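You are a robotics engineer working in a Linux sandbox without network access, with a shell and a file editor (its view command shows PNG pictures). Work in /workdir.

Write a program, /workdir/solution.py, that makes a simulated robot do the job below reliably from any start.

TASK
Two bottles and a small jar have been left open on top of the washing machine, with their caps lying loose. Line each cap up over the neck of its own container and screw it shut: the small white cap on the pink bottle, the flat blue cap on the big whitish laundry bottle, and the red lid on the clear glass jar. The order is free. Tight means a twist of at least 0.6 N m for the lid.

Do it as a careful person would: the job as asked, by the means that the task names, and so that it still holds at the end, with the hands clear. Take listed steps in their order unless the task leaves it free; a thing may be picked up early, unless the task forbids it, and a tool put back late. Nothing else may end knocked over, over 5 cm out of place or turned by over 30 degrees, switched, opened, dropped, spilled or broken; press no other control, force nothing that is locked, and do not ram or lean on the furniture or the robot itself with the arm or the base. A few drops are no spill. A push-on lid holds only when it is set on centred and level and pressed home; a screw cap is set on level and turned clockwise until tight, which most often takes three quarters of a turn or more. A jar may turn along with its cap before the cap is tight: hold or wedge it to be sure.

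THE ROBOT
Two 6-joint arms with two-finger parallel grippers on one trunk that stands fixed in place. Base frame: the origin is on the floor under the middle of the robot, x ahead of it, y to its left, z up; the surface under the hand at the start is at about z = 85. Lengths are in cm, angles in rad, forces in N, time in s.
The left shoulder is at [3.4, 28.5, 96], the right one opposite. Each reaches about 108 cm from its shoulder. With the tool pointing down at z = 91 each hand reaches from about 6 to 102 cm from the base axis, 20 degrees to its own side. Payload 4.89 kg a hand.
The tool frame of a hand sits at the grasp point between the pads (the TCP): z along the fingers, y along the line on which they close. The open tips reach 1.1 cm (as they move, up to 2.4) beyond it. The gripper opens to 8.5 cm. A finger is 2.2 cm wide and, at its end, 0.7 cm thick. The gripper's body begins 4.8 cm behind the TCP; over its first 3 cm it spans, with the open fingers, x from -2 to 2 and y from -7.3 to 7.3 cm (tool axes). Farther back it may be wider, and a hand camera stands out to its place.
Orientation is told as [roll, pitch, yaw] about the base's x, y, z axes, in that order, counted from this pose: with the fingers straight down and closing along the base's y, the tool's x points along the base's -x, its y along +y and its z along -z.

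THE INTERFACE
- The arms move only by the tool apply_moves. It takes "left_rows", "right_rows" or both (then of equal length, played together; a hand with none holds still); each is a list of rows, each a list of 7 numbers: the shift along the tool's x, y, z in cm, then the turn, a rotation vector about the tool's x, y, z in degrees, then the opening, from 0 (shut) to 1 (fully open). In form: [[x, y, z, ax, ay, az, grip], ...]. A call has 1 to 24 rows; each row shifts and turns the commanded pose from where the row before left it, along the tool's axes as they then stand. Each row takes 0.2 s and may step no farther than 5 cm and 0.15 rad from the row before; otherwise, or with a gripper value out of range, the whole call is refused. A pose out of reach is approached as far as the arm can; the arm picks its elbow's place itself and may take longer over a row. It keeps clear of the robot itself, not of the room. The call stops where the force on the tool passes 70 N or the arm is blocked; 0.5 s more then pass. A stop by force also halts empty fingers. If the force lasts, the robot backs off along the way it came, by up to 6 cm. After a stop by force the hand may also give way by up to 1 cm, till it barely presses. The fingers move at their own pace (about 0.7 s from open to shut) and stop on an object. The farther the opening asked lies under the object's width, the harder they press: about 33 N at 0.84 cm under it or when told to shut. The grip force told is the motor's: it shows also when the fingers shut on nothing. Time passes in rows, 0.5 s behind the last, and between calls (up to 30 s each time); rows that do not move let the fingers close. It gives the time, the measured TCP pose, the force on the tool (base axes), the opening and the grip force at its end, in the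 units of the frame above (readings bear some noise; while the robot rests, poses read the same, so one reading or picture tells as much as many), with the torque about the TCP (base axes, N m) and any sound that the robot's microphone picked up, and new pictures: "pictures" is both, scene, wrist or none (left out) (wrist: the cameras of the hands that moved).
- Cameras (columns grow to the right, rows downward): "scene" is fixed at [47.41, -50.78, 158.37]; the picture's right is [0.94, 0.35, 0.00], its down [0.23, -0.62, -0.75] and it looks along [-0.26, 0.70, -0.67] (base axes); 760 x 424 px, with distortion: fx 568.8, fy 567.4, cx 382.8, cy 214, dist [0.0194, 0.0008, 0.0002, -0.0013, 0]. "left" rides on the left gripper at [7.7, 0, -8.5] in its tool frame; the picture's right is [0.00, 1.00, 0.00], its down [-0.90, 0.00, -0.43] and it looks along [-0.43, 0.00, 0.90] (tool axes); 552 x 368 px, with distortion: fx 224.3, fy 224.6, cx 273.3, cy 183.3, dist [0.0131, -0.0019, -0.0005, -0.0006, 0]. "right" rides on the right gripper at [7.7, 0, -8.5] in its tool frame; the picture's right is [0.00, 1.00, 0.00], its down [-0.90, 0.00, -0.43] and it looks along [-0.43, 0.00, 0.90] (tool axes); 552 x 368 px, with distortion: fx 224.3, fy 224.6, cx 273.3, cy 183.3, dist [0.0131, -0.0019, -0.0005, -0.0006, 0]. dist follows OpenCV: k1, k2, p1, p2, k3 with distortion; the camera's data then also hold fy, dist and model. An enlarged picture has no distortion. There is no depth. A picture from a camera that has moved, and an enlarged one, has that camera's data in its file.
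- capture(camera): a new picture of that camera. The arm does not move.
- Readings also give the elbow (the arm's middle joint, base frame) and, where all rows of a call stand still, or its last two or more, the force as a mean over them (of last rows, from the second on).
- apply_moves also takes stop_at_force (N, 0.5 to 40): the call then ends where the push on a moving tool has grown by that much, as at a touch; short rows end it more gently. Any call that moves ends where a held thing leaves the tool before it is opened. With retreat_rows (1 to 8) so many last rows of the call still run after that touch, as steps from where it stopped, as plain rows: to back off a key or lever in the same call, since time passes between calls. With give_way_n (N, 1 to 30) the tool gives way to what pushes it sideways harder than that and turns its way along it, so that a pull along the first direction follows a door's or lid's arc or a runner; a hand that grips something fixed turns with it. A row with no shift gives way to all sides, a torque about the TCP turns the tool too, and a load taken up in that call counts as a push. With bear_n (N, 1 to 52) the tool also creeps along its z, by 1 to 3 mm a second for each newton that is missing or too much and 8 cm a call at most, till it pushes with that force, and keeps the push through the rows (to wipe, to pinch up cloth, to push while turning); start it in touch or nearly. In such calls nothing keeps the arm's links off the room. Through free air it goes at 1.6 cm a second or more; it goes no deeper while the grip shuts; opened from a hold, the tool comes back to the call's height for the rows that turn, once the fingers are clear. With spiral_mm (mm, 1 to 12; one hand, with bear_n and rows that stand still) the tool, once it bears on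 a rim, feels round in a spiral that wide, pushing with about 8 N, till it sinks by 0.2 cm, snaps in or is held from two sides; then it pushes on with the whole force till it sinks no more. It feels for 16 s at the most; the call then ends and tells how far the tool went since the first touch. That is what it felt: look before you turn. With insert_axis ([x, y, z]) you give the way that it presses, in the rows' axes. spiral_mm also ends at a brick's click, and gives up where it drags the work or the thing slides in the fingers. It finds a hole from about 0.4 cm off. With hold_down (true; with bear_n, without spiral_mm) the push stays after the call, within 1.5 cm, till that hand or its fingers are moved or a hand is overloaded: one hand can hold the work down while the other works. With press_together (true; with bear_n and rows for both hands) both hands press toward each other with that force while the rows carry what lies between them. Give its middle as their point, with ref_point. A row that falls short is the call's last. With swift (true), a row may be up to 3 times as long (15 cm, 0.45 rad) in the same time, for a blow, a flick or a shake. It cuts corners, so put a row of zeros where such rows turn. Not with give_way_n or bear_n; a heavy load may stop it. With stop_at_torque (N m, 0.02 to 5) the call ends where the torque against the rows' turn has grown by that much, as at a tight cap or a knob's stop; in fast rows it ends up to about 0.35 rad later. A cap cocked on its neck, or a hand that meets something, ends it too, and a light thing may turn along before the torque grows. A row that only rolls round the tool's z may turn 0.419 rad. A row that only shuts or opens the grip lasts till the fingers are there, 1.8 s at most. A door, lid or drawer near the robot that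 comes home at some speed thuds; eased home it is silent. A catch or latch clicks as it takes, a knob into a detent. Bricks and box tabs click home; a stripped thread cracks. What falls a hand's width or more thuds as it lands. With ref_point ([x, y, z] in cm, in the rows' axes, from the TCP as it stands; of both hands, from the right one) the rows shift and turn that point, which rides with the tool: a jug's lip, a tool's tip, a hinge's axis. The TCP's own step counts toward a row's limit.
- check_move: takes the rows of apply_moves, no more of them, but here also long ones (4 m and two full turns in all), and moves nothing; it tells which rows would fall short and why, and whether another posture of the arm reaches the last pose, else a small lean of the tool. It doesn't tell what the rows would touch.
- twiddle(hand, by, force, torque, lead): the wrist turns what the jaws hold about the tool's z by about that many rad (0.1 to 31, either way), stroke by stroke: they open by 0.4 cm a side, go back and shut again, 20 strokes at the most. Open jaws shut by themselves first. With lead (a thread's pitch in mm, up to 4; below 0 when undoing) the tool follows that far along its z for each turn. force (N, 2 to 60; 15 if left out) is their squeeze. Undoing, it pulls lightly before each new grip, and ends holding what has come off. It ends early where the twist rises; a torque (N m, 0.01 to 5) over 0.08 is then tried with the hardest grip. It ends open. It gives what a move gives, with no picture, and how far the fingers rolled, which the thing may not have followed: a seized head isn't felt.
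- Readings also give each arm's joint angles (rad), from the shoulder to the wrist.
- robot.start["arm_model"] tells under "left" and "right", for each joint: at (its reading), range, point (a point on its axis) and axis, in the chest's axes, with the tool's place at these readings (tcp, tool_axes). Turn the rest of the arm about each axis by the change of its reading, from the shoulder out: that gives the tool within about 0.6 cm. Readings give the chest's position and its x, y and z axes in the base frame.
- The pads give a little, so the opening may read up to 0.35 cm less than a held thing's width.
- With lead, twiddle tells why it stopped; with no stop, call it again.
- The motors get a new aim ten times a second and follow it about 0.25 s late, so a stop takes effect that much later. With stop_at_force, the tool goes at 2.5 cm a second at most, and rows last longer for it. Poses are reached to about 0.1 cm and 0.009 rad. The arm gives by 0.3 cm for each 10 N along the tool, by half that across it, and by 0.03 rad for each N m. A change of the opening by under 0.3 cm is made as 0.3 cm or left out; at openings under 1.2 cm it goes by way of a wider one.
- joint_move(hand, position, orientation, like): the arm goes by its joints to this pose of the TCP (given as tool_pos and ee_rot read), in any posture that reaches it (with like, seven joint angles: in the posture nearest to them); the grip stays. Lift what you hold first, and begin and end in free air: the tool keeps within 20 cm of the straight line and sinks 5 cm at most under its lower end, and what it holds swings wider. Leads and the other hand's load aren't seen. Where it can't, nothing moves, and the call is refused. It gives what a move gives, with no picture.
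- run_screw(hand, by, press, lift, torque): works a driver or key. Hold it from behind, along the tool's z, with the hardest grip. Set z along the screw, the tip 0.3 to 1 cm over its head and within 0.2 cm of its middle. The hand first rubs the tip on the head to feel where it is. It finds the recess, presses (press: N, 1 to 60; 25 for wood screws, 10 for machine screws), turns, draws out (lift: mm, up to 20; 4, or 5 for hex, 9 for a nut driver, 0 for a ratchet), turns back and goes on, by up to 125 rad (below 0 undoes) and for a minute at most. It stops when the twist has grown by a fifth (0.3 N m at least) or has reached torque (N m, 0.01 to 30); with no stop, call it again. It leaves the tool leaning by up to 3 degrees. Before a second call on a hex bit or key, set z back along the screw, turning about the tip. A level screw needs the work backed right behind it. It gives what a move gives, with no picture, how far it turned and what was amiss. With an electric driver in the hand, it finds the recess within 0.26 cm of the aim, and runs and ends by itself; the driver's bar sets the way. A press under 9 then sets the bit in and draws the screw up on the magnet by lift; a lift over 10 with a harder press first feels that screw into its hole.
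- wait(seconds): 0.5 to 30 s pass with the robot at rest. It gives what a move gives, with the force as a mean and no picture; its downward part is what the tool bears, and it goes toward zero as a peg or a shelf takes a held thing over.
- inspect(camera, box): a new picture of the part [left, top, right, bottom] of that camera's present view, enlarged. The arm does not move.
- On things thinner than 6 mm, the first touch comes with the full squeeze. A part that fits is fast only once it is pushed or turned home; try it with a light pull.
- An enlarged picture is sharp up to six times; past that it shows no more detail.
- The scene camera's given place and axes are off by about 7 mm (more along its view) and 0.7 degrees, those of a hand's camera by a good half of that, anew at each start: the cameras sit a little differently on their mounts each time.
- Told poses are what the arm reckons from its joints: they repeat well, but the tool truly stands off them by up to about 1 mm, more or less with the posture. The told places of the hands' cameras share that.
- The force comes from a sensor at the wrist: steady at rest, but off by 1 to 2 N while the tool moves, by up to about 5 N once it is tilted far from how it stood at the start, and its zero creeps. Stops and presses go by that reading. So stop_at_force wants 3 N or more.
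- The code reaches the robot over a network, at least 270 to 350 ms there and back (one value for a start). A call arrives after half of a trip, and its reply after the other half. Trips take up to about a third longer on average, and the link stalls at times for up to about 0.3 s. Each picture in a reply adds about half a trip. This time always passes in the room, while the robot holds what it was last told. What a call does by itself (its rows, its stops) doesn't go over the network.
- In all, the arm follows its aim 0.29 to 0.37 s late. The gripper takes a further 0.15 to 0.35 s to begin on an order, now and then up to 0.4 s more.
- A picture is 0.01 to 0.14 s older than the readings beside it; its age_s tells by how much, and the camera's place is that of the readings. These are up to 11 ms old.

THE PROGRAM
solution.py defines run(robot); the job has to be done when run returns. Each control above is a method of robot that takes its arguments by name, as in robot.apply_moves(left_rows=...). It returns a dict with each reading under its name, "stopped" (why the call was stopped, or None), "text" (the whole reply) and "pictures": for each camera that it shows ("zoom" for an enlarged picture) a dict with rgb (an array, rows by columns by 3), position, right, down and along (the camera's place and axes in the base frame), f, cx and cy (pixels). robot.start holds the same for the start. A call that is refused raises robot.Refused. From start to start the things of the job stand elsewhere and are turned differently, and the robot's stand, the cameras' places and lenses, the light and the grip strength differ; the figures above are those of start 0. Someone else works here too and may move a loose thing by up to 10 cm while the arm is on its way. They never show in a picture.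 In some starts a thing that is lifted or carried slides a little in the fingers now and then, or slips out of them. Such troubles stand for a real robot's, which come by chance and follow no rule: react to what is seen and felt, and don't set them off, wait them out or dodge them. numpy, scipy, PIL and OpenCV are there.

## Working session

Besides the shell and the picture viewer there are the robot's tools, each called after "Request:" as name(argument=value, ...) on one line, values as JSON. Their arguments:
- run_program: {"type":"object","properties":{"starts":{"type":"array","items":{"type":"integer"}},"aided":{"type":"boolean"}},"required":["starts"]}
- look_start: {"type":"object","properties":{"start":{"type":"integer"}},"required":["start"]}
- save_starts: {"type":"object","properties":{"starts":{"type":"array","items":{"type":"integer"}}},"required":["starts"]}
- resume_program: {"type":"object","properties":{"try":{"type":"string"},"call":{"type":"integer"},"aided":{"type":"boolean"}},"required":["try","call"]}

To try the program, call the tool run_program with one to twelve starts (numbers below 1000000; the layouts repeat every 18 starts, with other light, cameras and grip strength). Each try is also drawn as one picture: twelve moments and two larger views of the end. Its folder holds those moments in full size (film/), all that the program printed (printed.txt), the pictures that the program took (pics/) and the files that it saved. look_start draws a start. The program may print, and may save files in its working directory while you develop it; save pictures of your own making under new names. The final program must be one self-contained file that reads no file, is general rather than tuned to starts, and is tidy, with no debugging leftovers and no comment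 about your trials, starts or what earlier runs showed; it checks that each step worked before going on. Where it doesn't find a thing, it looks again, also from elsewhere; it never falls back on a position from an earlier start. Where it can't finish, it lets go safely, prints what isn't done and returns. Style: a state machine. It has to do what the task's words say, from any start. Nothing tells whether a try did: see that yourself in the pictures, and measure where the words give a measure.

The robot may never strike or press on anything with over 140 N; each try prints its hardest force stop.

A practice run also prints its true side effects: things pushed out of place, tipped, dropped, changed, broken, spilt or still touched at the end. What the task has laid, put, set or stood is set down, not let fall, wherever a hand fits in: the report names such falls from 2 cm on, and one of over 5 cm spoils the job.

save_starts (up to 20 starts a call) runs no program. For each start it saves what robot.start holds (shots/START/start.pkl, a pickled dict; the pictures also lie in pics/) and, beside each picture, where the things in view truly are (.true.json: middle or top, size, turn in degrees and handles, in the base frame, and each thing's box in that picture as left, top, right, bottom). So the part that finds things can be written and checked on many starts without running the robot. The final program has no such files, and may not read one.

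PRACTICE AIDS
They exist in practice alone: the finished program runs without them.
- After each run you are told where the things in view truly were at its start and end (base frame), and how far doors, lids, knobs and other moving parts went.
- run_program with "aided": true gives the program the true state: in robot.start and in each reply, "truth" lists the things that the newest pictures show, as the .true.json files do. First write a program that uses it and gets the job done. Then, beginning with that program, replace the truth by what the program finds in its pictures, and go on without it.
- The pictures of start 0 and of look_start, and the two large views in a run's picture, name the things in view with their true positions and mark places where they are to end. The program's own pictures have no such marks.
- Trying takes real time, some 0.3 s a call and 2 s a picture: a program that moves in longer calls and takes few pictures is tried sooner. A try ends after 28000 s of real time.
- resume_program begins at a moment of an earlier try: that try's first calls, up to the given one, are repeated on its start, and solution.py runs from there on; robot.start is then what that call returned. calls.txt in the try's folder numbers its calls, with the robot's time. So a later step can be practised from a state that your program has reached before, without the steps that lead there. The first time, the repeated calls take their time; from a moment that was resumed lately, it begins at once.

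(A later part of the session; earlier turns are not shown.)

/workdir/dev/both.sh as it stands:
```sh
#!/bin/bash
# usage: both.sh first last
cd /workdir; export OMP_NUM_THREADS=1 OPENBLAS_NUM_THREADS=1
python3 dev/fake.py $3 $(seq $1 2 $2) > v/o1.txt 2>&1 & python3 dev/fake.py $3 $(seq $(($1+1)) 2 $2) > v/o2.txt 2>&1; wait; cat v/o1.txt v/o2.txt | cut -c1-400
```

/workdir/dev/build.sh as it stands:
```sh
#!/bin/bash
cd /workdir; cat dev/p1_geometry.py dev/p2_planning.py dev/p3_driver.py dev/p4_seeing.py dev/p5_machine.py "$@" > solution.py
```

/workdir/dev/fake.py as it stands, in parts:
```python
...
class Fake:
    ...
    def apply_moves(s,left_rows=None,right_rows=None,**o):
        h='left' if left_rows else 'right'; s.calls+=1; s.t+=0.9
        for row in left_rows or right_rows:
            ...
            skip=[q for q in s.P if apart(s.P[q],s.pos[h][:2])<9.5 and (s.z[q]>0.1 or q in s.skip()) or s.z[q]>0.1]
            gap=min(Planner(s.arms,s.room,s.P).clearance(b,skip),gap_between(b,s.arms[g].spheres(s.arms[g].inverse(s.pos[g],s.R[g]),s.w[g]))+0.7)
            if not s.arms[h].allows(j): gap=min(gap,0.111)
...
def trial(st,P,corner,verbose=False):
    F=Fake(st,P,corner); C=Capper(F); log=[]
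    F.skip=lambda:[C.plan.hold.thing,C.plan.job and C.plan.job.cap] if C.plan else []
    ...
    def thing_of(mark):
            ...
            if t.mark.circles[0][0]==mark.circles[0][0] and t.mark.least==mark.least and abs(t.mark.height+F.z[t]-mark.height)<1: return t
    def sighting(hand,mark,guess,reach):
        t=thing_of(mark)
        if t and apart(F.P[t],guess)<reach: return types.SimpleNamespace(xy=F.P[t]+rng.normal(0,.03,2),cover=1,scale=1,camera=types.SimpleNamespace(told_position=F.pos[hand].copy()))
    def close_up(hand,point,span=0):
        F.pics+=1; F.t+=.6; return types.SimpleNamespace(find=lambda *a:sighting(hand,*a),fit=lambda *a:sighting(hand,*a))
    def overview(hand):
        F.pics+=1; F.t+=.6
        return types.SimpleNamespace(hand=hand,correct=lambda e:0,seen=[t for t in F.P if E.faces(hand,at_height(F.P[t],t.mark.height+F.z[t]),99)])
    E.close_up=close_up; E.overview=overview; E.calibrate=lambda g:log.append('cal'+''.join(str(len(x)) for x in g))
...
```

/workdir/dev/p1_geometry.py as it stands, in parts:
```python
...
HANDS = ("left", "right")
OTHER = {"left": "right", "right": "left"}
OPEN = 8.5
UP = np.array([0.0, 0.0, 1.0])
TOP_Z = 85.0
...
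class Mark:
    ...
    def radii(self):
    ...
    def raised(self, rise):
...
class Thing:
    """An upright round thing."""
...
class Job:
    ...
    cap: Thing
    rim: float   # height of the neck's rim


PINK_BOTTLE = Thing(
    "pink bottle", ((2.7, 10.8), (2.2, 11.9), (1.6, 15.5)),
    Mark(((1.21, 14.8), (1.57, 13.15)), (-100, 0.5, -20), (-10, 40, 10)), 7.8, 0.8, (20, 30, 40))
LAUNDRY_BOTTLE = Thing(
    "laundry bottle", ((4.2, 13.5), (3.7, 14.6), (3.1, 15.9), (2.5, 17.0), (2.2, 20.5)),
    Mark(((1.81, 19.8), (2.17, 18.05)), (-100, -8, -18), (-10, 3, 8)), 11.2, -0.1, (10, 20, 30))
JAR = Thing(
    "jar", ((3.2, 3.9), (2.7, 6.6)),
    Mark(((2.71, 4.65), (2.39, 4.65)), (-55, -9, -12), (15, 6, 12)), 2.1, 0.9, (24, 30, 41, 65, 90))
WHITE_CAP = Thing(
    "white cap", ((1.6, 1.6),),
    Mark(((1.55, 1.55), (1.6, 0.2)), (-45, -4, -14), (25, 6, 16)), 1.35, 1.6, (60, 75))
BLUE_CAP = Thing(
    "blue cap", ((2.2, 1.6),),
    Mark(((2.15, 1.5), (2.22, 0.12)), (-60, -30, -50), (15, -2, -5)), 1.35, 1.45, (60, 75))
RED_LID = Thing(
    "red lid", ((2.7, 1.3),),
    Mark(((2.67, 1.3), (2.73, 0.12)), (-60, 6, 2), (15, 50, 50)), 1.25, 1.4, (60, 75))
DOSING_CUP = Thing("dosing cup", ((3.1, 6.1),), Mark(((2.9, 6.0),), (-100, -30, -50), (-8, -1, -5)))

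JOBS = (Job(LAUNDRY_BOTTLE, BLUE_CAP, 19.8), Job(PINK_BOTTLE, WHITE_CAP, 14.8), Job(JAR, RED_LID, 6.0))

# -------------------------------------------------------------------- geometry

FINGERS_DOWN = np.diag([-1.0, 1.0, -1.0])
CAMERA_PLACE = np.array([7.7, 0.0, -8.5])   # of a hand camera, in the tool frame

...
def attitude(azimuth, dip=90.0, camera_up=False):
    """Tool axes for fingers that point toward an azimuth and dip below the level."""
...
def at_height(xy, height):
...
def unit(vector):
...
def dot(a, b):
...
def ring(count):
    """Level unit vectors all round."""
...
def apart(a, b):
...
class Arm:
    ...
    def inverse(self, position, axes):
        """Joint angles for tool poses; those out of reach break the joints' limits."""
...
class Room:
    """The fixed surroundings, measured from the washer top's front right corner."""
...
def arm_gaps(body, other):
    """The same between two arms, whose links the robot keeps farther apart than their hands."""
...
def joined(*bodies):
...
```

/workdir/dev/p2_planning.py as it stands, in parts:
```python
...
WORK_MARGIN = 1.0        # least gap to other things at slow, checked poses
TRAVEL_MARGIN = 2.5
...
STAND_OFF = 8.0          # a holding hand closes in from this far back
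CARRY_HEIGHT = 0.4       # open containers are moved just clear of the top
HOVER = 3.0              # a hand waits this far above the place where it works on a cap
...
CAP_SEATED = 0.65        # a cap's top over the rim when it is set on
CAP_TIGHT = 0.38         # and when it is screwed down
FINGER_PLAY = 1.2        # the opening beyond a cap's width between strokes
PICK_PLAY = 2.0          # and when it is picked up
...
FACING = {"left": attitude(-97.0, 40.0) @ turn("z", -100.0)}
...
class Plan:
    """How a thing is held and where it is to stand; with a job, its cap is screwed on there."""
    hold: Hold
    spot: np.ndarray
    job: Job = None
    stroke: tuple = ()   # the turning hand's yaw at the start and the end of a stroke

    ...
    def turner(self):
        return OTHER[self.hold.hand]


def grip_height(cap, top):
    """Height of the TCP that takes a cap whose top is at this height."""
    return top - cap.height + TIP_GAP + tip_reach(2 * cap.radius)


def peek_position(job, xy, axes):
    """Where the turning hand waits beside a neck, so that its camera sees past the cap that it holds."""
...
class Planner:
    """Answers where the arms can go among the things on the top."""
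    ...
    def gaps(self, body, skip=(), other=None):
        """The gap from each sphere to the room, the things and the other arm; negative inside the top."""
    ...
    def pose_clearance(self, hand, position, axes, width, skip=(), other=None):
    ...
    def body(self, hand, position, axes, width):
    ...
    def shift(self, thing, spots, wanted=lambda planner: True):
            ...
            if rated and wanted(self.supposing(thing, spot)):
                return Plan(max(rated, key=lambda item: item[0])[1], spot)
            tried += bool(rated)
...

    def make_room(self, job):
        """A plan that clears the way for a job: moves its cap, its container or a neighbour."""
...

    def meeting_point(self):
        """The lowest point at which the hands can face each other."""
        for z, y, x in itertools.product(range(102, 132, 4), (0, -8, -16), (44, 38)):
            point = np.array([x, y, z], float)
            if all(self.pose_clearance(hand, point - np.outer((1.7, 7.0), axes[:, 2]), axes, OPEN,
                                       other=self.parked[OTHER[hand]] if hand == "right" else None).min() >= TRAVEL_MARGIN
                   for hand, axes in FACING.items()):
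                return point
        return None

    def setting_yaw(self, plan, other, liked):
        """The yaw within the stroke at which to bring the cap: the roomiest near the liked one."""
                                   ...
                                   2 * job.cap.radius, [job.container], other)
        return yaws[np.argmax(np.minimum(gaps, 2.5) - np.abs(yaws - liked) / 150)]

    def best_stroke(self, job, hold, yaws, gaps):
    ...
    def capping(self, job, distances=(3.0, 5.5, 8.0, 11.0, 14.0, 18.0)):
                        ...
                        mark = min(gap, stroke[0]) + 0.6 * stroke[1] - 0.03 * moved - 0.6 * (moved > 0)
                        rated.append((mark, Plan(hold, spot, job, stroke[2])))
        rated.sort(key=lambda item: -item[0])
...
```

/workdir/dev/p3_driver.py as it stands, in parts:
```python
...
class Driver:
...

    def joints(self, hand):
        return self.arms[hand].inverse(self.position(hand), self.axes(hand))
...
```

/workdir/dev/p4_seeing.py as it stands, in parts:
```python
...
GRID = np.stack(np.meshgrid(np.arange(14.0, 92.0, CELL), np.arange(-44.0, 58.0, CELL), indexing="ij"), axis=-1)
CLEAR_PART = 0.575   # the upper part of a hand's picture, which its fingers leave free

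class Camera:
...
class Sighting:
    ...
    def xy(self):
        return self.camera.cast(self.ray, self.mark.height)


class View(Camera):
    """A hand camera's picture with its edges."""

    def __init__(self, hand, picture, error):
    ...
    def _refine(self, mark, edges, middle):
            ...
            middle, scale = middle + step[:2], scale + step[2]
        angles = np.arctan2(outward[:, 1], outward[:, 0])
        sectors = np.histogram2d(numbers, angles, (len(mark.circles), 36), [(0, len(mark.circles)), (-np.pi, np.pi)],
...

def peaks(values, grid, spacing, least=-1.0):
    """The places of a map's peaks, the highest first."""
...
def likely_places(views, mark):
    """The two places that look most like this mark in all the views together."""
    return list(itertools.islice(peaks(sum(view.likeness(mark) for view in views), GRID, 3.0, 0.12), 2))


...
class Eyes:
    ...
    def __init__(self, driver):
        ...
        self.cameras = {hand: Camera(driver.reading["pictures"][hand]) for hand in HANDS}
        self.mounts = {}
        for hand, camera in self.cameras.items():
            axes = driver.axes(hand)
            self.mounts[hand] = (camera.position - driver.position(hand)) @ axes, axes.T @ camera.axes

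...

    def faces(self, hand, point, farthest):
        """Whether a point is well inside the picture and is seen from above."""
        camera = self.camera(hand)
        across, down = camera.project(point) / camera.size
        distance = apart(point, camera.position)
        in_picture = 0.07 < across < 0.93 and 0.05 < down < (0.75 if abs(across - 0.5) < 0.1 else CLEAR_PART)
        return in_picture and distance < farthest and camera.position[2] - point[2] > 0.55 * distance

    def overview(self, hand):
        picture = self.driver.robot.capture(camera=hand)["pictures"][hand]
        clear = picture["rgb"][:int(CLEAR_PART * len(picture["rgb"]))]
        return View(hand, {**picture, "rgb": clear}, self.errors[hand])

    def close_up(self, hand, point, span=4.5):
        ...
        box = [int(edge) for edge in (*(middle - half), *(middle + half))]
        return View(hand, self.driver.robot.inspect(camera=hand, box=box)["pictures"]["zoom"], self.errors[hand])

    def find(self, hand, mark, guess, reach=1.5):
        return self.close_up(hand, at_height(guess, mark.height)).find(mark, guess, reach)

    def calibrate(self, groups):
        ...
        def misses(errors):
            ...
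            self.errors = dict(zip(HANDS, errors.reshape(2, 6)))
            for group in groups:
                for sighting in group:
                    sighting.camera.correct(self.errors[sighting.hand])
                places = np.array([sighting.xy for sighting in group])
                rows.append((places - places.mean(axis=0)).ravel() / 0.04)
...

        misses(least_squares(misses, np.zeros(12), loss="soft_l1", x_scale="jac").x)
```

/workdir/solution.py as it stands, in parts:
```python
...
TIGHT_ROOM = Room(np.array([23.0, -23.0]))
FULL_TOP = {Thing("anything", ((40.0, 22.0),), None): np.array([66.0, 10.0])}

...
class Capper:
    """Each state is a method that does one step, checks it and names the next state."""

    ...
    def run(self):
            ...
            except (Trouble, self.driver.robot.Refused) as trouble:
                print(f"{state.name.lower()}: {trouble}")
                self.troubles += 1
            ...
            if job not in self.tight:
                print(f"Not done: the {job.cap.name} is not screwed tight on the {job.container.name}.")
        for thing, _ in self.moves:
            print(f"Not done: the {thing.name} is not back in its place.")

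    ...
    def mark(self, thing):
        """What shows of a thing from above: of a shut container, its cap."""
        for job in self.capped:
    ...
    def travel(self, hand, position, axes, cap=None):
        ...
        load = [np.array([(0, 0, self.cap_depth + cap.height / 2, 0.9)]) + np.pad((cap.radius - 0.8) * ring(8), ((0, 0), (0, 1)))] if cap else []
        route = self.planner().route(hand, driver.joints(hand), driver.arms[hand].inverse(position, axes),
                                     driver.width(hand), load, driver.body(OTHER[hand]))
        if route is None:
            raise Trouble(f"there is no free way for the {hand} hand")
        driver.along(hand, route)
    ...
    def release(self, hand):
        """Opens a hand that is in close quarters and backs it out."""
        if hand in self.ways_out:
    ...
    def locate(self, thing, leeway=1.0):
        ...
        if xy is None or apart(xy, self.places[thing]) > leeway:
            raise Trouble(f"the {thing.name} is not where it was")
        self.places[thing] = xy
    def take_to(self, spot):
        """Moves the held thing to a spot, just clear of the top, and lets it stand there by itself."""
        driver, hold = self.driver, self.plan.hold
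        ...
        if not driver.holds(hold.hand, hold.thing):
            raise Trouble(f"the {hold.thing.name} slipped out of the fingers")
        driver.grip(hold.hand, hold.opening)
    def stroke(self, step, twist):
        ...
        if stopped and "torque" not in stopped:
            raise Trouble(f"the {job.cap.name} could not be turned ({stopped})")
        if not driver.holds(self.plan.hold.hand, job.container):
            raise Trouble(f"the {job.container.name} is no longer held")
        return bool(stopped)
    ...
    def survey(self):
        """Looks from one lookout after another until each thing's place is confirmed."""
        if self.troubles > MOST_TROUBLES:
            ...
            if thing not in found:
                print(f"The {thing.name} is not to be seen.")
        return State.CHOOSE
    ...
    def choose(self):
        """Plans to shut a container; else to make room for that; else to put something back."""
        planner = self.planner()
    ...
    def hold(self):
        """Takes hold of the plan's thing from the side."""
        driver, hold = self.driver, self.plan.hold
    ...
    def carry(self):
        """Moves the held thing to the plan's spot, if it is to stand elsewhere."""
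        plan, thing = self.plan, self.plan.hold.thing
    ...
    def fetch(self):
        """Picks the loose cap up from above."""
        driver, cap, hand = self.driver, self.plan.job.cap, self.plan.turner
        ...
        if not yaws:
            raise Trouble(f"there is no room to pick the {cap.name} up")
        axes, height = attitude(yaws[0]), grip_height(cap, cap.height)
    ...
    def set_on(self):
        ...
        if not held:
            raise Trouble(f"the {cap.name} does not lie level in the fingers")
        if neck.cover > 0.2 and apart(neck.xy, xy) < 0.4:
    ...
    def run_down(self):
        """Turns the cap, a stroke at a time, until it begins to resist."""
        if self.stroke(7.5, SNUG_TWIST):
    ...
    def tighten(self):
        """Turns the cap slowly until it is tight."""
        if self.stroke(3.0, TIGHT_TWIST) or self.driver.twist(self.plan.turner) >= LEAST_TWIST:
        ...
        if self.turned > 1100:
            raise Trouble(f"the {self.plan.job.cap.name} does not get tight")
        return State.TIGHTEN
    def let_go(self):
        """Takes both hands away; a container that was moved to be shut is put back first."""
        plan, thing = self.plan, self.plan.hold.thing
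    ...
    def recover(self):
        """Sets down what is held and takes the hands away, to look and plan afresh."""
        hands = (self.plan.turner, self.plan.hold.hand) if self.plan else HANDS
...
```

```bash
cd /workdir; python3 - <<'E'
p='dev/p2_planning.py'; s=open(p).read()
old=s[s.index("    def meeting_point("):s.index("    def setting_yaw(")]
new='''    def meeting_point(self):
        """The lowest point at which the hands can face each other."""
        for z, y, x in itertools.product(range(114, 132, 4), (0, -8, -16), (44, 38)):
            point = np.array([x, y, z], float)
            if all(self.pose_clearance(hand, point - np.outer((1.7, 7.0), axes[:, 2]), axes, OPEN).min() >= TRAVEL_MARGIN
                   for hand, axes in FACING.items()):
                return point
        return None

'''
s=s.replace(old,new)
open(p,'w').write(s)

p='dev/p4_seeing.py'; s=open(p).read()
old=s[s.index("        angles = np.arctan2(outward[:, 1], outward[:, 0])"):s.index("def peaks(")]
new='''        covers = [circle_cover(outward, shares * (weights > 0) * (numbers == n)) for n in range(len(mark.circles))]
        clutter = shares[(numbers == 0) & (misses < -0.2 * radii)].sum() / 2
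        ray = (at_height(middle, mark.height) - self.position) @ self.axes
        merit = covers[0] + 0.6 * sum(covers[1:]) - 0.3 * min(clutter, 1.0) - 2 * abs(scale - 1)
        return merit, Sighting(self.hand, self, mark, ray, scale, covers[0])

    def find(self, mark, guess, reach, tinted=True):
        """A sighting of the whole mark near a guess, or None; unless tinted, its colour does not count."""
        sighting = self.fit(mark, guess, reach)
        inside = at_height(sighting.xy, mark.height) + 0.55 * mark.radii[0] * ring(16)
        colour = np.median(self.colours(inside[None])[0], axis=0)
        if tinted and not np.all((colour > mark.least) & (colour < mark.most)):
            return None
        return sighting if sighting.cover > 0.55 and abs(sighting.scale - 1) < 0.08 else None

    def shows_hollow(self, sighting):
        """Whether a cap that was sighted lies upside down: then the inner edge of its wall shows all round."""
        radius = sighting.scale * sighting.mark.radii[0] - CAP_WALL
        places, normals, shares, _ = self.edges_on(replace(sighting.mark, circles=((radius, sighting.mark.height),)))
        outward = unit(places - sighting.xy)
        on_circle = (dot(outward, normals) > 0.94) & (np.abs(apart(places, sighting.xy) - radius) < 0.09)
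        return circle_cover(outward, shares * on_circle) > 0.5


def circle_cover(outward, shares):
    """The part of a circle that bits of edge cover, from their directions and their shares of it."""
    sectors = np.histogram(np.arctan2(outward[:, 1], outward[:, 0]), 36, (-np.pi, np.pi), weights=shares)[0]
    return np.minimum(1.3 * 36 * sectors, 1).mean()


'''
s=s.replace(old,new)
s=s.replace('''CLEAR_PART = 0.575 ''','''CAP_WALL = 0.2
CLEAR_PART = 0.575 ''')
s=s.replace('''        return self.camera.cast(self.ray, self.mark.height)
''','''        return self.camera.cast(self.ray, self.mark.height)

    @property
    def direction(self):
        return unit(self.camera.axes @ self.ray)
''')
s=s.replace('''    def faces(self, hand, point, farthest):
        """Whether a point is well inside the picture and is seen from above."""
        camera = self.camera(hand)
        across, down = camera.project(point) / camera.size
        distance = apart(point, camera.position)
        in_picture = 0.07 < across < 0.93 and 0.05 < down < (0.75 if abs(across - 0.5) < 0.1 else CLEAR_PART)
        return in_picture and distance < farthest and camera.position[2] - point[2] > 0.55 * distance
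''','''    def faces(self, hand, point):
        """Whether a point is well inside the picture and is seen from above."""
        camera = self.camera(hand)
        across, down = camera.project(point) / camera.size
        distance = apart(point, camera.position)
        in_picture = 0.07 < across < 0.93 and 0.05 < down < (0.75 if abs(across - 0.5) < 0.1 else CLEAR_PART)
        return in_picture and distance < 75.0 and camera.position[2] - point[2] > 0.47 * distance
''')
s=s.replace('''        return self.close_up(hand, at_height(guess, mark.height)).find(mark, guess, reach)
''','''        """A sighting of a mark near a guess; None if it is not there or the camera does not face it."""
        point = at_height(guess, mark.height)
        return self.close_up(hand, point).find(mark, guess, reach) if self.faces(hand, point) else None
''')
s+='''

class Search:
    """The search for one thing, over the pictures from several lookouts."""

    def __init__(self, mark, known):
        self.mark, self.known = mark, known
        self.sightings = []

    def look(self, eyes, hand, views, tolerance):
        """Looks closely where the thing was last seen and where the views hint at it."""
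        guesses = [sighting.xy for sighting in self.sightings[-1:]] + ([] if self.known is None else [self.known])
        tried = []
        for guess in itertools.chain(guesses, likely_places(views, self.mark)):
            if all(apart(guess, other) > 2.0 for other in tried):
                tried.append(guess)
                sighting = eyes.find(hand, self.mark, guess, 2.5)
                self.sightings += [sighting] if sighting else []
                if sighting and any(sighting is witness for witness in self.witnesses(tolerance)):
                    return

    def witnesses(self, tolerance):
        """The most sightings that agree on a place: the known one, or one seen from different directions."""
        def convincing(group):
            directions = np.array([sighting.direction for sighting in group])
            return (np.min(directions @ directions.T) < np.cos(np.radians(15.0))
                    or self.known is not None and apart(self.known, group[0].xy) < 0.8)

        groups = [[other for other in self.sightings if apart(other.xy, sighting.xy) < tolerance]
                  for sighting in self.sightings]
        return max(filter(convincing, groups), key=len, default=[])
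'''
s=s.replace('''    return list(itertools.islice(peaks(sum(view.likeness(mark) for view in views), GRID, 3.0, 0.12), 2))
''','''    yield from itertools.islice(peaks(sum(view.likeness(mark) for view in views), GRID, 3.0, 0.12), 2)
''')
open(p,'w').write(s)
E
cat > dev/p5_machine.py <<'E'


# ----------------------------------------------------------- the state machine

# Poses to look over the top from, as (hand, TCP, azimuth, dip); each hand waits at its first.
LOOKOUTS = (
    ("right", (36, -30, 122), 35, 70),
    ("left", (40, 26, 128), -60, 85),
    ("left", (42, 6, 128), -100, 85),
    ("left", (42, -2, 130), 40, 70),
    ("right", (42, -20, 130), 120, 85),
    ("right", (34, 16, 130), 40, 60),
    ("right", (46, 16, 118), 110, 70),
    ("right", (36, -16, 118), 80, 70),
    ("left", (50, 10, 130), 0, 70),
    ("left", (46, 20, 122), -100, 75),
)
CALIBRATION_LOOKOUTS = 6
PARKED = {hand: (np.array(position, float), attitude(*angles)) for hand, position, *angles in LOOKOUTS[:2]}

# Until it has been seen, the room is taken to be tight and the whole top to be full of things.
TIGHT_ROOM = Room(np.array([28.5, -18.0]), doubt=5.0)
FULL_TOP = {Thing("anything", ((40.0, 22.0),), None): np.array([66.0, 10.0])}

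SNUG_TWIST = 0.25    # a cap is run down quickly until it resists by this much
TIGHT_TWIST = 0.78   # and is then turned slowly until it resists by this much
LEAST_TWIST = 0.62   # enough where the fingers slip before that
LEAST_TURN = 140.0   # degrees; a cap that resists sooner is cocked
MOST_TURN = 900.0    # and one that does not by then has missed the thread
MOST_TRIES = 3
MOST_TROUBLES = 12
MOST_SHIFTS = 8


class State(Enum):
    SURVEY = auto()
    CHOOSE = auto()
    HOLD = auto()
    CARRY = auto()
    FETCH = auto()
    SET_ON = auto()
    RETURN_TO_CAP = auto()
    RUN_DOWN = auto()
    TIGHTEN = auto()
    TAKE_OFF = auto()
    LET_GO = auto()
    TURN_OVER = auto()
    RECOVER = auto()
    DONE = auto()


@dataclass
class Carried:
    """A cap in a hand."""
    cap: Thing
    depth: float         # of its near face beyond the TCP
    source: np.ndarray   # where it was taken from

    def spheres(self):
        centres = (self.cap.radius - 0.8) * ring(8) + (self.depth + self.cap.height / 2) * UP
        return np.column_stack([centres, np.full(len(centres), 0.9)])


class Capper:
    """Each state is a method that does one step, checks it and names the next state."""

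    def __init__(self, robot):
        self.driver = Driver(robot)
        self.eyes = Eyes(self.driver)
        self.room = None
        self.places = {}            # where the things on the top stand
        self.upside_down = set()    # of the loose caps
        self.turned = {}            # degrees, for each job whose cap sits on its neck
        self.tight = set()
        self.moves = []             # (thing, place) for what is to be put back, the last first
        self.plan = None
        self.carried = {}           # for each hand that holds a cap
        self.ways_out = {}          # for each hand in close quarters: the opening and the pose to leave by
        self.failed = set()
        self.troubles = self.shifts = self.tries = 0

    def run(self):
        state = State.SURVEY
        while state is not State.DONE:
            try:
                state = getattr(self, state.name.lower())()
            except (Trouble, self.driver.robot.Refused) as trouble:
                print(f"{state.name.lower()}: {trouble}")
                if self.plan and not isinstance(trouble, Mishap):
                    hold = self.plan.hold
                    self.failed.update(replace(hold, azimuth=hold.azimuth + off) for off in (-7.5, 0.0, 7.5))
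                self.troubles += 1
                state = State.RECOVER if self.troubles <= MOST_TROUBLES + MOST_TRIES else State.DONE
        for job in JOBS:
            if job not in self.tight:
                print(f"Not done: the {job.cap.name} is not screwed tight on the {job.container.name}.")
        for thing, _ in self.moves:
            print(f"Not done: the {thing.name} is not back in its place.")

    # ---- helpers

    def planner(self):
        arms = self.driver.arms
        parked = {hand: arm.spheres(arm.inverse(*PARKED[hand]), OPEN) for hand, arm in arms.items()}
        if self.room is None:
            return Planner(arms, TIGHT_ROOM, FULL_TOP, parked)
        return Planner(arms, self.room, self.places, parked, frozenset(self.failed))

    def mark(self, thing):
        """What shows of a thing from above: of a shut container, its cap."""
        for job in self.turned:
            if job.container == thing:
                return job.cap.mark.raised(self.cap_top(job) - job.cap.height)
        return thing.mark

    def cap_top(self, job):
        return job.rim + np.clip(CAP_SEATED - self.turned[job] / 900, CAP_TIGHT, CAP_SEATED)

    def travel(self, hand, position, axes, planner=None):
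        driver = self.driver
        if driver.miss(hand, position, axes) < 0.5:
            return
        load = [self.carried[hand].spheres()] if hand in self.carried else []
        route = (planner or self.planner()).route(hand, driver.joints(hand), driver.arms[hand].inverse(position, axes),
                                                  driver.width(hand), load, driver.body(OTHER[hand]))
        if route is None:
            raise Trouble(f"there is no free way for the {hand} hand")
        driver.along(hand, route)

    def park(self, hand):
        self.travel(hand, *PARKED[hand])
        self.driver.grip(hand, OPEN)

    def release(self, hand):
        """Opens a hand that is in close quarters and backs it out."""
        if hand in self.ways_out:
            opening, position, axes = self.ways_out.pop(hand)
            self.driver.grip(hand, opening)
            self.carried.pop(hand, None)
            self.driver.move(hand, position, axes, step=1.2)

    def confirm(self, thing, sighting):
        """Takes over a fresh measure of a thing's place, which has to bear the plan out."""
        if not sighting or apart(sighting.xy, self.places[thing]) > 1.0:
            raise Mishap(f"the {thing.name} is not where it was")
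        self.places[thing] = sighting.xy

    def look_again(self, hold):
        """Sights the thing that is about to be held; the free hand moves to see it if it has to."""
        driver, thing, hand = self.driver, hold.thing, OTHER[hold.hand]
        mark, xy, planner = self.mark(thing), self.places[thing], self.planner()
        sighting = self.eyes.find(hold.hand, mark, xy) or self.eyes.find(hand, mark, xy)
        if sighting:
            return sighting
        holder = driver.body(hold.hand)
        keep_off = joined(holder, planner.body(hold.hand, hold.position(xy), hold.axes, OPEN))
        for pose in planner.viewpoints(hand, driver.joints(hand), thing, mark, holder, keep_off)[:4:3]:
            self.travel(hand, *pose)
            sighting = self.eyes.find(hand, mark, xy)
            if sighting:
                return sighting
        return None

    def take_to(self, spot):
        """Moves the held thing to a spot, just clear of the top, and lets it stand there by itself."""
        driver, hold = self.driver, self.plan.hold
        start = driver.position(hold.hand)
        end = start + np.append(spot - self.places[hold.thing], 0.0)
        try:
            driver.move(hold.hand, start + CARRY_HEIGHT * UP, hold.axes, step=0.2)
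            driver.move(hold.hand, end + CARRY_HEIGHT * UP, hold.axes, step=0.9)
        finally:
            end = np.append(driver.position(hold.hand)[:2], start[2])
            self.places[hold.thing] = self.places[hold.thing] + (end - start)[:2]
            self.ways_out[hold.hand] = hold.opening, end - STAND_OFF * hold.axes[:, 2], hold.axes
        driver.line(hold.hand, end, hold.axes, step=0.2)
        if not driver.holds(hold.hand, hold.thing):
            raise Mishap(f"the {hold.thing.name} slipped out of the fingers")
        driver.grip(hold.hand, hold.opening)

    def hover_over(self, hand, cap, liked=None):
        """Brings a hand above a loose cap and sights it; tells whether it lies upside down."""
        driver = self.driver
        yaws = self.planner().pick_yaws(cap, hand, driver.body(OTHER[hand]), WORK_MARGIN / 2, liked)
        if not yaws:
            raise Trouble(f"there is no room to pick the {cap.name} up")
        driver.grip(hand, 2 * cap.radius + PICK_PLAY)
        self.travel(hand, at_height(self.places[cap], grip_height(cap, cap.height) + HOVER), attitude(yaws[0]))
        view = self.eyes.close_up(hand, at_height(self.places[cap], cap.mark.height))
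        sighting = view.find(cap.mark, self.places[cap], 1.5, tinted=False)
        self.confirm(cap, sighting)
        return view.shows_hollow(sighting)

    def pick_up(self, hand, cap):
        """Takes the cap that a hand hovers over."""
        driver, axes = self.driver, attitude(self.driver.yaw(hand))
        position = at_height(self.places[cap], grip_height(cap, cap.height))
        driver.settle(hand, position + HOVER * UP, axes)
        self.ways_out[hand] = driver.opening[hand], position + HOVER * UP, axes
        driver.move(hand, position, axes, step=0.5, stop_at_force=8)
        driver.clasp(hand, cap)
        self.lift(hand, Carried(cap, driver.position(hand)[2] - TOP_Z - cap.height, self.places.pop(cap)))

    def lift(self, hand, carried):
        self.carried[hand] = carried
        _, position, axes = self.ways_out.pop(hand)
        self.driver.move(hand, position, axes, step=1.0)

    def put_down(self, hand):
        """Sets the cap that a hand holds down on a free spot."""
        driver, carried = self.driver, self.carried[hand]
        cap = carried.cap
        resting = self.planner().resting_pose(cap, hand, driver.body(OTHER[hand]), carried.source)
        if resting is None:
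            raise Trouble(f"there is no room to set the {cap.name} down")
        position, axes = at_height(resting[0], cap.height + carried.depth), attitude(resting[1])
        self.travel(hand, position + HOVER * UP, axes)
        driver.line(hand, position - 0.3 * UP, axes, step=0.4, stop_at_force=4)
        self.ways_out[hand] = 2 * cap.radius + PICK_PLAY, position + HOVER * UP, axes
        self.places[cap] = resting[0]
        self.release(hand)

    def grip_cap(self, yaw):
        """Grips the cap on the neck afresh."""
        driver, job, hand = self.driver, self.plan.job, self.plan.turner
        position, axes = at_height(self.places[job.container], grip_height(job.cap, self.cap_top(job))), attitude(yaw)
        driver.grip(hand, 2 * job.cap.radius + FINGER_PLAY)
        driver.along(hand, [driver.joints(hand), driver.arms[hand].inverse(position, axes)])
        driver.settle(hand, position, axes)
        self.ways_out[hand] = driver.opening[hand], position + HOVER * UP, axes
        driver.clasp(hand, job.cap)

    def stroke(self, step, twist):
        """Turns the cap in steps of so many degrees clockwise; tells whether it resisted by this twist."""
        driver, job, hand = self.driver, self.plan.job, self.plan.turner
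        first, last = self.plan.stroke
        self.grip_cap(first if step > 0 else last)
        before = driver.joints(hand)[5]
        rows = [(0, 0, 0, 0, 0, step)] * min(24, int((first - last) / abs(step)))
        stopped = driver.press(hand, rows, 8 if step > 0 else 1, stop_at_torque=twist)
        self.turned[job] += np.copysign(np.degrees(driver.joints(hand)[5] - before), step)
        self.ways_out[hand] = *self.ways_out[hand][:2], driver.axes(hand)
        if stopped and "torque" not in stopped:
            raise Trouble(f"the {job.cap.name} could not be turned ({stopped})")
        if not driver.holds(self.plan.hold.hand, job.container):
            raise Trouble(f"the {job.container.name} is no longer held")
        return bool(stopped)

    # ---- the states

    def survey(self):
        """Looks from one lookout after another until each thing's place is confirmed."""
        self.plan = None
        things = [job.container for job in JOBS] + [job.cap for job in JOBS if job not in self.turned]
        searches = {thing: Search(self.mark(thing), self.places.get(thing)) for thing in (*things, DOSING_CUP)}
        wary = replace(self.planner(), places=FULL_TOP)
        views = []
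        for hand, position, *angles in LOOKOUTS:
            self.park(OTHER[hand])
            self.travel(hand, np.array(position, float), attitude(*angles), wary if len(views) > 1 else None)
            self.driver.grip(hand, OPEN)
            views.append(self.eyes.overview(hand))
            for search in searches.values():
                if self.room is None or not search.witnesses(AGREED):
                    search.look(self.eyes, hand, views, AGREED if self.room else ROUGHLY_AGREED)
            if self.room is None and len(views) == CALIBRATION_LOOKOUTS:
                self.eyes.calibrate([search.witnesses(ROUGHLY_AGREED) for search in searches.values()], views)
                self.room = find_room(views)
            if self.room and all(searches[thing].witnesses(AGREED) for thing in things):
                break
        for thing, search in searches.items():
            witnesses = search.witnesses(AGREED)
            if witnesses:
                self.places[thing] = np.median([sighting.xy for sighting in witnesses], axis=0)
            elif thing in things:
                print(f"The {thing.name} is not to be seen.")
                self.places.pop(thing, None)
        for hand in HANDS:
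            self.park(hand)
        return State.CHOOSE

    def choose(self):
        """Plans to shut a container; else to make room for that; else to put something back."""
        if self.upside_down & set(self.places):
            return State.TURN_OVER
        planner = self.planner()
        jobs = [job for job in JOBS if job not in self.tight and job.container in self.places
                and (job in self.turned or job.cap in self.places)]
        self.moves = [(thing, xy) for thing, xy in self.moves if thing in self.places]
        self.plan = next(filter(None, map(planner.capping, jobs)), None)
        if not self.plan and self.shifts < MOST_SHIFTS:
            self.plan = next(filter(None, map(planner.make_room, jobs)), None)
            self.shifts += bool(self.plan)
        if self.plan and apart(self.plan.spot, self.places[self.plan.hold.thing]) > 1.5:
            self.moves.insert(0, (self.plan.hold.thing, self.places[self.plan.hold.thing]))
        if not self.plan and jobs and self.failed:
            self.failed.clear()
            return State.CHOOSE
        self.moves = [(thing, xy) for thing, xy in self.moves if self.plan or apart(self.places[thing], xy) > 2.0]
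        self.plan = self.plan or next(filter(None, itertools.starmap(planner.put_back, self.moves)), None)
        return State.HOLD if self.plan else State.DONE

    def hold(self):
        """Takes hold of the plan's thing from the side."""
        driver, hold = self.driver, self.plan.hold
        self.travel(hold.hand, hold.position(self.places[hold.thing], STAND_OFF), hold.axes)
        driver.grip(hold.hand, hold.opening)
        self.confirm(hold.thing, self.look_again(hold))
        xy = self.places[hold.thing]
        driver.settle(hold.hand, hold.position(xy, STAND_OFF), hold.axes)
        self.ways_out[hold.hand] = hold.opening, hold.position(xy, STAND_OFF), hold.axes
        driver.move(hold.hand, hold.position(xy), hold.axes, step=0.5, stop_at_force=12)
        driver.clasp(hold.hand, hold.thing)
        return State.CARRY

    def carry(self):
        """Moves the held thing to the plan's spot, if it is to stand elsewhere."""
        plan, thing = self.plan, self.plan.hold.thing
        if apart(plan.spot, self.places[thing]) > 1.5:
            self.park(plan.turner)
            self.take_to(plan.spot)
        if not plan.job:
            return State.LET_GO
        self.driver.clasp(plan.hold.hand, thing)
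        return State.RETURN_TO_CAP if plan.job in self.turned else State.FETCH

    def fetch(self):
        """Picks the loose cap up from above."""
        cap, hand = self.plan.job.cap, self.plan.turner
        if self.hover_over(hand, cap, liked=np.mean(self.plan.stroke)):
            self.upside_down.add(cap)
            raise Mishap(f"the {cap.name} lies upside down")
        self.pick_up(hand, cap)
        self.tries = 0
        return State.SET_ON

    def set_on(self):
        """Sights the held cap and the neck in one picture, lines them up and sets the cap on."""
        driver, job, hand = self.driver, self.plan.job, self.plan.turner
        cap, depth, neck_xy = job.cap, self.carried[hand].depth, self.places[job.container]
        self.tries += 1
        if self.tries > MOST_TRIES:
            raise Trouble(f"the {cap.name} does not go onto the neck")
        axes = attitude(self.planner().setting_yaw(self.plan, driver.body(OTHER[hand]), driver.yaw(hand)))
        self.travel(hand, peek_position(job, neck_xy, axes), axes)
        position = driver.position(hand)
        view = self.eyes.close_up(hand, position + cap.radius * axes[:, 0] - 3.5 * UP, span=2.0 * cap.radius + 1.5)
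        held = view.find(cap.mark.raised(position[2] - depth - TOP_Z - cap.height), position[:2], 1.2, tinted=False)
        if not held:
            raise Mishap(f"the {cap.name} does not lie level in the fingers")
        self.confirm(job.container, view.find(job.container.mark, neck_xy, 1.0, tinted=False))
        offset = held.xy - position[:2]
        seat = at_height(self.places[job.container] - offset, job.rim + CAP_SEATED + depth)
        driver.move(hand, seat + HOVER * UP, axes)
        driver.settle(hand, seat + 1.7 * UP, axes)
        driver.line(hand, seat - 0.5 * UP, axes, step=0.3, stop_at_force=4)
        if driver.holds(hand, cap) and driver.position(hand)[2] > seat[2] + 0.3:
            driver.press(hand, [np.zeros(6)] * 3, 10, spiral_mm=6)
        if not driver.holds(hand, cap):
            raise Mishap(f"the {cap.name} has slipped out")
        if driver.position(hand)[2] > seat[2] + 0.5:
            driver.move(hand, seat + HOVER * UP, axes)
            return State.SET_ON
        self.places[job.container] = driver.position(hand)[:2] + dot(offset, axes[:2, 0]) * axes[:2, 0]
        self.ways_out[hand] = 2 * cap.radius + FINGER_PLAY, seat + HOVER * UP, axes
        del self.carried[hand]
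        self.turned[job] = 0.0
        return State.RUN_DOWN

    def return_to_cap(self):
        """Brings the open hand down round a cap that already sits on its neck."""
        driver, job, hand = self.driver, self.plan.job, self.plan.turner
        xy, axes = self.places[job.container], attitude(self.plan.stroke[0])
        height = grip_height(job.cap, self.cap_top(job))
        driver.grip(hand, 2 * job.cap.radius + FINGER_PLAY)
        self.travel(hand, at_height(xy, height + HOVER), axes)
        self.confirm(job.container, self.eyes.find(hand, self.mark(job.container), xy))
        xy = self.places[job.container]
        driver.settle(hand, at_height(xy, height + HOVER), axes)
        self.ways_out[hand] = driver.opening[hand], at_height(xy, height + HOVER), axes
        driver.move(hand, at_height(xy, height), axes, step=0.5, stop_at_force=8)
        return State.RUN_DOWN

    def run_down(self):
        """Turns the cap, a stroke at a time, until it begins to resist."""
        resists = self.stroke(7.5, SNUG_TWIST)
        turned = self.turned[self.plan.job]
        if resists and turned < LEAST_TURN or turned > MOST_TURN:
            return State.TAKE_OFF
        return State.TIGHTEN if resists else State.RUN_DOWN

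    def tighten(self):
        """Turns the cap slowly until it is tight."""
        for _ in range(MOST_TRIES):
            if self.stroke(3.0, TIGHT_TWIST) or self.driver.twist(self.plan.turner) >= LEAST_TWIST:
                self.tight.add(self.plan.job)
                return State.LET_GO
        raise Trouble(f"the {self.plan.job.cap.name} does not get tight")

    def take_off(self):
        """Undoes a cap that has not taken the thread as it should, to set it on afresh."""
        driver, job, hand = self.driver, self.plan.job, self.plan.turner
        print(f"The {job.cap.name} does not run true on its thread.")
        self.turned[job] = min(self.turned[job], 360.0)
        while self.turned[job] > -30.0:
            if self.stroke(-7.5, 1.5):
                raise Trouble(f"the {job.cap.name} is stuck")
        depth = driver.position(hand)[2] - TOP_Z - self.cap_top(job)
        del self.turned[job]
        self.lift(hand, Carried(job.cap, depth, self.places[job.container]))
        return State.SET_ON

    def let_go(self):
        """Takes both hands away; a container that was moved to be shut is put back first."""
        plan, thing = self.plan, self.plan.hold.thing
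        self.release(plan.turner)
        self.park(plan.turner)
        if plan.job and self.moves and self.moves[0][0] == thing and plan.start is not None:
            self.take_to(plan.start)
        self.release(plan.hold.hand)
        self.park(plan.hold.hand)
        return State.SURVEY

    def turn_over(self):
        """Passes a cap that lies upside down from one hand to the other, and sets it down the right way up."""
        driver, planner = self.driver, self.planner()
        cap = next(cap for cap in self.upside_down if cap in self.places)
        self.upside_down.remove(cap)
        giver = max(HANDS, key=lambda hand: len(planner.pick_yaws(cap, hand, planner.parked[OTHER[hand]])))
        taker, point = OTHER[giver], planner.meeting_point()
        if point is None:
            raise Trouble(f"there is no room to turn the {cap.name} over")
        if self.hover_over(giver, cap):
            self.pick_up(giver, cap)
            carried, way = self.carried[giver], FACING[giver][:, 2]
            reach = carried.depth + cap.height / 2
            self.travel(giver, point - reach * way, FACING[giver])
            driver.grip(taker, 2 * cap.radius + PICK_PLAY)
            self.travel(taker, point + (reach + 5.0) * way, FACING[taker])
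            driver.move(taker, point + reach * way, FACING[taker], step=0.5, stop_at_force=8)
            driver.clasp(taker, cap)
            self.carried[taker] = carried
            self.ways_out[giver] = 2 * cap.radius + PICK_PLAY, point - (reach + 5.0) * way, FACING[giver]
            self.release(giver)
            self.park(giver)
            self.put_down(taker)
        for hand in HANDS:
            self.park(hand)
        return State.SURVEY

    def recover(self):
        """Sets down what is held and takes the hands away, to look and plan afresh."""
        hands = (self.plan.turner, self.plan.hold.hand) if self.plan else HANDS
        self.carried = {hand: held for hand, held in self.carried.items() if self.driver.holds(hand, held.cap)}
        for hand in hands:
            if hand in self.carried:
                self.put_down(hand)
            self.release(hand)
        for hand in hands:
            self.park(hand)
        return State.SURVEY if self.troubles <= MOST_TROUBLES else State.DONE


def run(robot):
    Capper(robot).run()
E
```

```text
(no output)
```

```bash
cd /workdir; python3 - <<'E'
def edit(p,*pairs):
    s=open(p).read()
    for a,b in pairs:
        if isinstance(a,tuple): i=s.index(a[0]); a=s[i:s.index(a[1],i)]
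        assert s.count(a)==1,(p,a,s.count(a))
        s=s.replace(a,b)
    open(p,'w').write(s)
open('dev/ed.py','w').write('''def edit(p,*pairs):
    p='/workdir/dev/'+p if '/' not in p else p
    s=open(p).read()
    for a,b in pairs:
        if isinstance(a,tuple): i=s.index(a[0]); a=s[i:s.index(a[1],i)]
        assert s.count(a)==1,(p,a,s.count(a))
        s=s.replace(a,b)
    open(p,'w').write(s)
''')
edit('dev/p1_geometry.py',
('''    rim: float   # height of the neck's rim
''','''    rim: float           # height of the neck's rim
    least_twist: float   # enough where the fingers slip on the cap
'''),
('''JOBS = (Job(LAUNDRY_BOTTLE, BLUE_CAP, 19.8), Job(PINK_BOTTLE, WHITE_CAP, 14.8), Job(JAR, RED_LID, 6.0))
''','''JOBS = (
    Job(LAUNDRY_BOTTLE, BLUE_CAP, 19.8, 0.5),
    Job(PINK_BOTTLE, WHITE_CAP, 14.8, 0.45),
    Job(JAR, RED_LID, 6.0, 0.65),
)
'''))
edit('dev/p2_planning.py',
('''    hold: Hold
    spot: np.ndarray
''','''    hold: Hold
    source: np.ndarray
    spot: np.ndarray
'''),
('''        return OTHER[self.hold.hand]

''','''        return OTHER[self.hold.hand]

    @property
    def carries(self):
        return apart(self.source, self.spot) > 0

'''),
('''return Plan(max(rated, key=lambda item: item[0])[1], spot)''','''return Plan(max(rated, key=lambda item: item[0])[1], self.places[thing], spot)'''),
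('''Plan(hold, spot, job, stroke[2])''','''Plan(hold, spots[0], spot, job, stroke[2])'''),
('''    def make_room(self, job):''','''    def put_back(self, thing, home):
        """A plan to move a thing to where it stood, or next to that."""
        spots = home + np.vstack([(0, 0), *(distance * ring(8)[:, :2] for distance in (1.0, 2.0))])
        return self.shift(thing, spots[self.free_way(thing, spots)])

    def make_room(self, job):'''),
('''        return yaws[np.argmax(np.minimum(gaps, 2.5) - np.abs(yaws - liked) / 150)]
''','''        middle = np.median(self.yaws_above(plan.turner, plan.spot))
        liked = middle + (liked - middle + 180) % 360 - 180
        return yaws[np.argmax(np.minimum(gaps, 2.5) - np.abs(yaws - liked) / 150)]
'''))
edit('dev/p3_driver.py',
('''    def joints(self, hand):''','''    def yaw(self, hand):
        return np.degrees(self.reading[f"{hand}_ee_rot"][2])

    def joints(self, hand):'''))
edit('dev/p4_seeing.py',
('''CAP_WALL = 0.2
''','''CAP_WALL = 0.2
AGREED = 0.7         # sightings of one thing lie within this of each other
ROUGHLY_AGREED = 1.8  # or this, until the cameras are calibrated
'''),
('''        self.mounts = {}
''','''        self.mounts = {}
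        self.early_views = []   # taken before the calibration, which corrects them
        self.calibrated = False
'''),
('''        return View(hand, {**picture, "rgb": clear}, self.errors[hand])
''','''        return self.view(hand, {**picture, "rgb": clear})
'''),
('''        return View(hand, self.driver.robot.inspect(camera=hand, box=box)["pictures"]["zoom"], self.errors[hand])
''','''        return self.view(hand, self.driver.robot.inspect(camera=hand, box=box)["pictures"]["zoom"])
'''),
('''    def overview(self, hand):''','''    def view(self, hand, picture):
        view = View(hand, picture, self.errors[hand])
        if not self.calibrated:
            self.early_views.append(view)
        return view

    def overview(self, hand):'''),
('''            for group in groups:
                for sighting in group:
                    sighting.camera.correct(self.errors[sighting.hand])
                places''','''            for view in self.early_views:
                view.correct(self.errors[view.hand])
            for group in filter(None, groups):
                places'''),
('''        misses(least_squares(misses, np.zeros(12), loss="soft_l1", x_scale="jac").x)
''','''        misses(least_squares(misses, np.zeros(12), loss="soft_l1", x_scale="jac").x)
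        self.calibrated = True
'''),
('''    def __init__(self, mark, known):
        self.mark, self.known = mark, known
''','''    def __init__(self, eyes, mark, known):
        self.eyes, self.mark, self.known = eyes, mark, known
'''),
('def look(self, eyes, hand, views, tolerance):','def look(self, hand, views):'),
('sighting = eyes.find(hand, self.mark, guess, 2.5)','sighting = self.eyes.find(hand, self.mark, guess, 2.5)'),
('self.witnesses(tolerance)):','self.witnesses()):'),
('def witnesses(self, tolerance):','def witnesses(self):'),
('''        groups = [[other for other''','''        tolerance = AGREED if self.eyes.calibrated else ROUGHLY_AGREED
        groups = [[other for other'''))
edit('dev/p5_machine.py',
('''LEAST_TWIST = 0.62   # enough where the fingers slip before that
''',''),
('''>= LEAST_TWIST:''','''>= self.plan.job.least_twist:'''),
('''        self.moves = []             # (thing, place) for what is to be put back, the last first
''','''        self.homes = {}             # where things stood before they were moved aside
'''),
('''        for thing, _ in self.moves:
''','''        for thing in self.strays():
'''),
('''    def travel(self, hand, position, axes, planner=None):''','''    def strays(self):
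        """The things that are still to be put back, the last moved first."""
        return [thing for thing, home in reversed(self.homes.items())
                if thing in self.places and apart(self.places[thing], home) > 3.0]

    def travel(self, hand, position, axes):'''),
('''        route = (planner or self.planner()).route(hand, driver.joints(hand), driver.arms[hand].inverse(position, axes),
                                                  driver.width(hand), load, driver.body(OTHER[hand]))
''','''        route = self.planner().route(hand, driver.joints(hand), driver.arms[hand].inverse(position, axes),
                                     driver.width(hand), load, driver.body(OTHER[hand]))
'''),
('''        """Opens a hand that is in close quarters and backs it out."""''','''        """Backs a hand out of close quarters, opened as far as there is room."""'''),
('''            self.carried.pop(hand, None)
            self.driver.move(hand, position, axes, step=1.2)''','''            if opening:
                self.carried.pop(hand, None)
            self.driver.move(hand, position, axes, step=1.2)'''),
('''        self.carried[hand] = carried
        _, position, axes = self.ways_out.pop(hand)
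        self.driver.move(hand, position, axes, step=1.0)
''','''        self.carried[hand] = carried
        self.ways_out[hand] = 0.0, *self.ways_out[hand][1:]
        self.release(hand)
'''),
(('''        searches = {thing: Search(self.mark''','''        for hand in HANDS:
            self.park(hand)
        return State.CHOOSE'''),'''        searches = {thing: Search(self.eyes, self.mark(thing), self.places.get(thing)) for thing in (*things, DOSING_CUP)}
        views = []
        for hand, position, *angles in LOOKOUTS:
            self.park(OTHER[hand])
            self.travel(hand, np.array(position, float), attitude(*angles))
            self.driver.grip(hand, OPEN)
            views.append(self.eyes.overview(hand))
            for search in searches.values():
                if not (self.room and search.witnesses()):
                    search.look(hand, views)
            if not self.room and len(views) == CALIBRATION_LOOKOUTS:
                self.eyes.calibrate([search.witnesses() for search in searches.values()])
                self.room = find_room(views)
            if self.room and all(searches[thing].witnesses() for thing in things):
                break
        for thing, search in searches.items():
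            if search.witnesses():
                self.places[thing] = np.median([sighting.xy for sighting in search.witnesses()], axis=0)
            elif thing in things:
                print(f"The {thing.name} is not to be seen.")
                self.places.pop(thing, None)
'''),
(('''        self.moves = [(thing, xy) for thing, xy in self.moves if thing in self.places]''','''    def hold(self):'''),
'''        self.plan = next(filter(None, map(planner.capping, jobs)), None)
        if self.plan:
            return State.HOLD
        if self.shifts < MOST_SHIFTS:
            self.plan = next(filter(None, map(planner.make_room, jobs)), None)
        if not self.plan and jobs and self.failed:
            self.failed.clear()
            return State.CHOOSE
        if not self.plan and self.shifts < 2 * MOST_SHIFTS:
            self.plan = next(filter(None, (planner.put_back(thing, self.homes[thing]) for thing in self.strays())), None)
        self.shifts += 1
        return State.HOLD if self.plan else State.DONE

'''),
('''        if apart(plan.spot, self.places[thing]) > 1.5:
            self.park(plan.turner)
''','''        if plan.carries:
            self.park(plan.turner)
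            self.homes.setdefault(thing, plan.source)
'''),
('''        driver.settle(hand, seat + 1.7 * UP, axes)
''','''        self.ways_out[hand] = 0.0, seat + HOVER * UP, axes
        driver.settle(hand, seat + 1.7 * UP, axes)
'''),
('''            driver.move(hand, seat + HOVER * UP, axes)
            return State.SET_ON
''','''            self.release(hand)
            return State.SET_ON
'''),
('''stopped = driver.press(hand, rows, 8 if step > 0 else 1, stop_at_torque=twist)''','''stopped = driver.press(hand, rows, 8, stop_at_torque=twist)'''),
('''        plan, thing = self.plan, self.plan.hold.thing
        self.release(plan.turner)
        self.park(plan.turner)
        if plan.job and self.moves and self.moves[0][0] == thing and plan.start is not None:
            self.take_to(plan.start)
''','''        plan = self.plan
        self.release(plan.turner)
        self.park(plan.turner)
        if plan.job and plan.carries:
            self.take_to(plan.source)
'''),
('''            driver.move(taker, point + reach * way, FACING[taker], step=0.5, stop_at_force=8)
            driver.clasp(taker, cap)
            self.carried[taker] = carried
''','''            self.ways_out[taker] = driver.opening[taker], driver.position(taker), FACING[taker]
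            driver.move(taker, point + reach * way, FACING[taker], step=0.5, stop_at_force=8)
            driver.clasp(taker, cap)
            self.carried[taker] = carried
            del self.ways_out[taker]
'''),
('''        for hand in hands:
            if hand in self.carried:
                self.put_down(hand)
            self.release(hand)
        for hand in hands:
            self.park(hand)
''','''        for hand in hands:
            self.release(hand)
        for hand in hands if self.troubles % 2 else hands[::-1]:   # either may be in the other's way
            if hand in self.carried:
                self.put_down(hand)
            self.park(hand)
'''))
edit('dev/fake.py',
('''gap=min(Planner(s.arms,s.room,s.P).clearance(b,skip),gap_between(b,s.arms[g].spheres(s.arms[g].inverse(s.pos[g],s.R[g]),s.w[g]))+0.7)''','''gap=min(Planner(s.arms,s.room,s.P,{}).gaps(b,skip).min(),arm_gaps(b,s.arms[g].spheres(s.arms[g].inverse(s.pos[g],s.R[g]),s.w[g])).min()+0.7)'''),
('''h='left' if left_rows else 'right'; s.calls+=1; s.t+=0.9''','''h='left' if left_rows else 'right'; s.calls+=1; s.t+=0.9; s.C.driver.sunk[h]=0'''),
('''C=Capper(F); log=[]''','''C=F.C=Capper(F); log=[]; pr=C.driver.press
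    def press(h,*a,**k):
        r=pr(h,*a,**k); C.driver.sunk[h]=0; return r
    C.driver.press=press'''),
('''camera=types.SimpleNamespace(told_position=F.pos[hand].copy()))''','''direction=unit(at_height(F.P[t],mark.height)-E.camera(hand).position))'''),
('''find=lambda *a:sighting(hand,*a),fit=lambda *a:sighting(hand,*a))''','''find=lambda *a,**k:sighting(hand,*a),shows_hollow=lambda s:False)'''),
('''t.mark.height+F.z[t]),99)])''','''t.mark.height+F.z[t]))])'''),
('''    def sighting(hand,mark,guess,reach):
        t=thing_of(mark)
        if t and apart(F.P[t],guess)<reach:''','''    def visible(hand,t,mark):
        eye=E.camera(hand).position; L=np.linspace(eye,at_height(F.P[t],mark.height),40)[3:]
        skip=[q for q in F.P if apart(F.P[q],F.P[t])<.5 or F.z[q]>.5]
        return Planner(F.arms,F.room,F.P,{}).gaps((L,np.zeros(len(L))),skip,C.driver.body(OTHER[hand])).min()>(0.3*mark.radii[0] if mark.height>2 else 0)
    def sighting(hand,mark,guess,reach):
        t=thing_of(mark)
        if t and apart(F.P[t],guess)<reach and visible(hand,t,mark):'''))
E
cat dev/both.sh >/dev/null; time dev/both.sh 0 17
```

```text
Still running in the background as job /tmp/bash_jobs.1000/580197526351 (pid 3594).
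```

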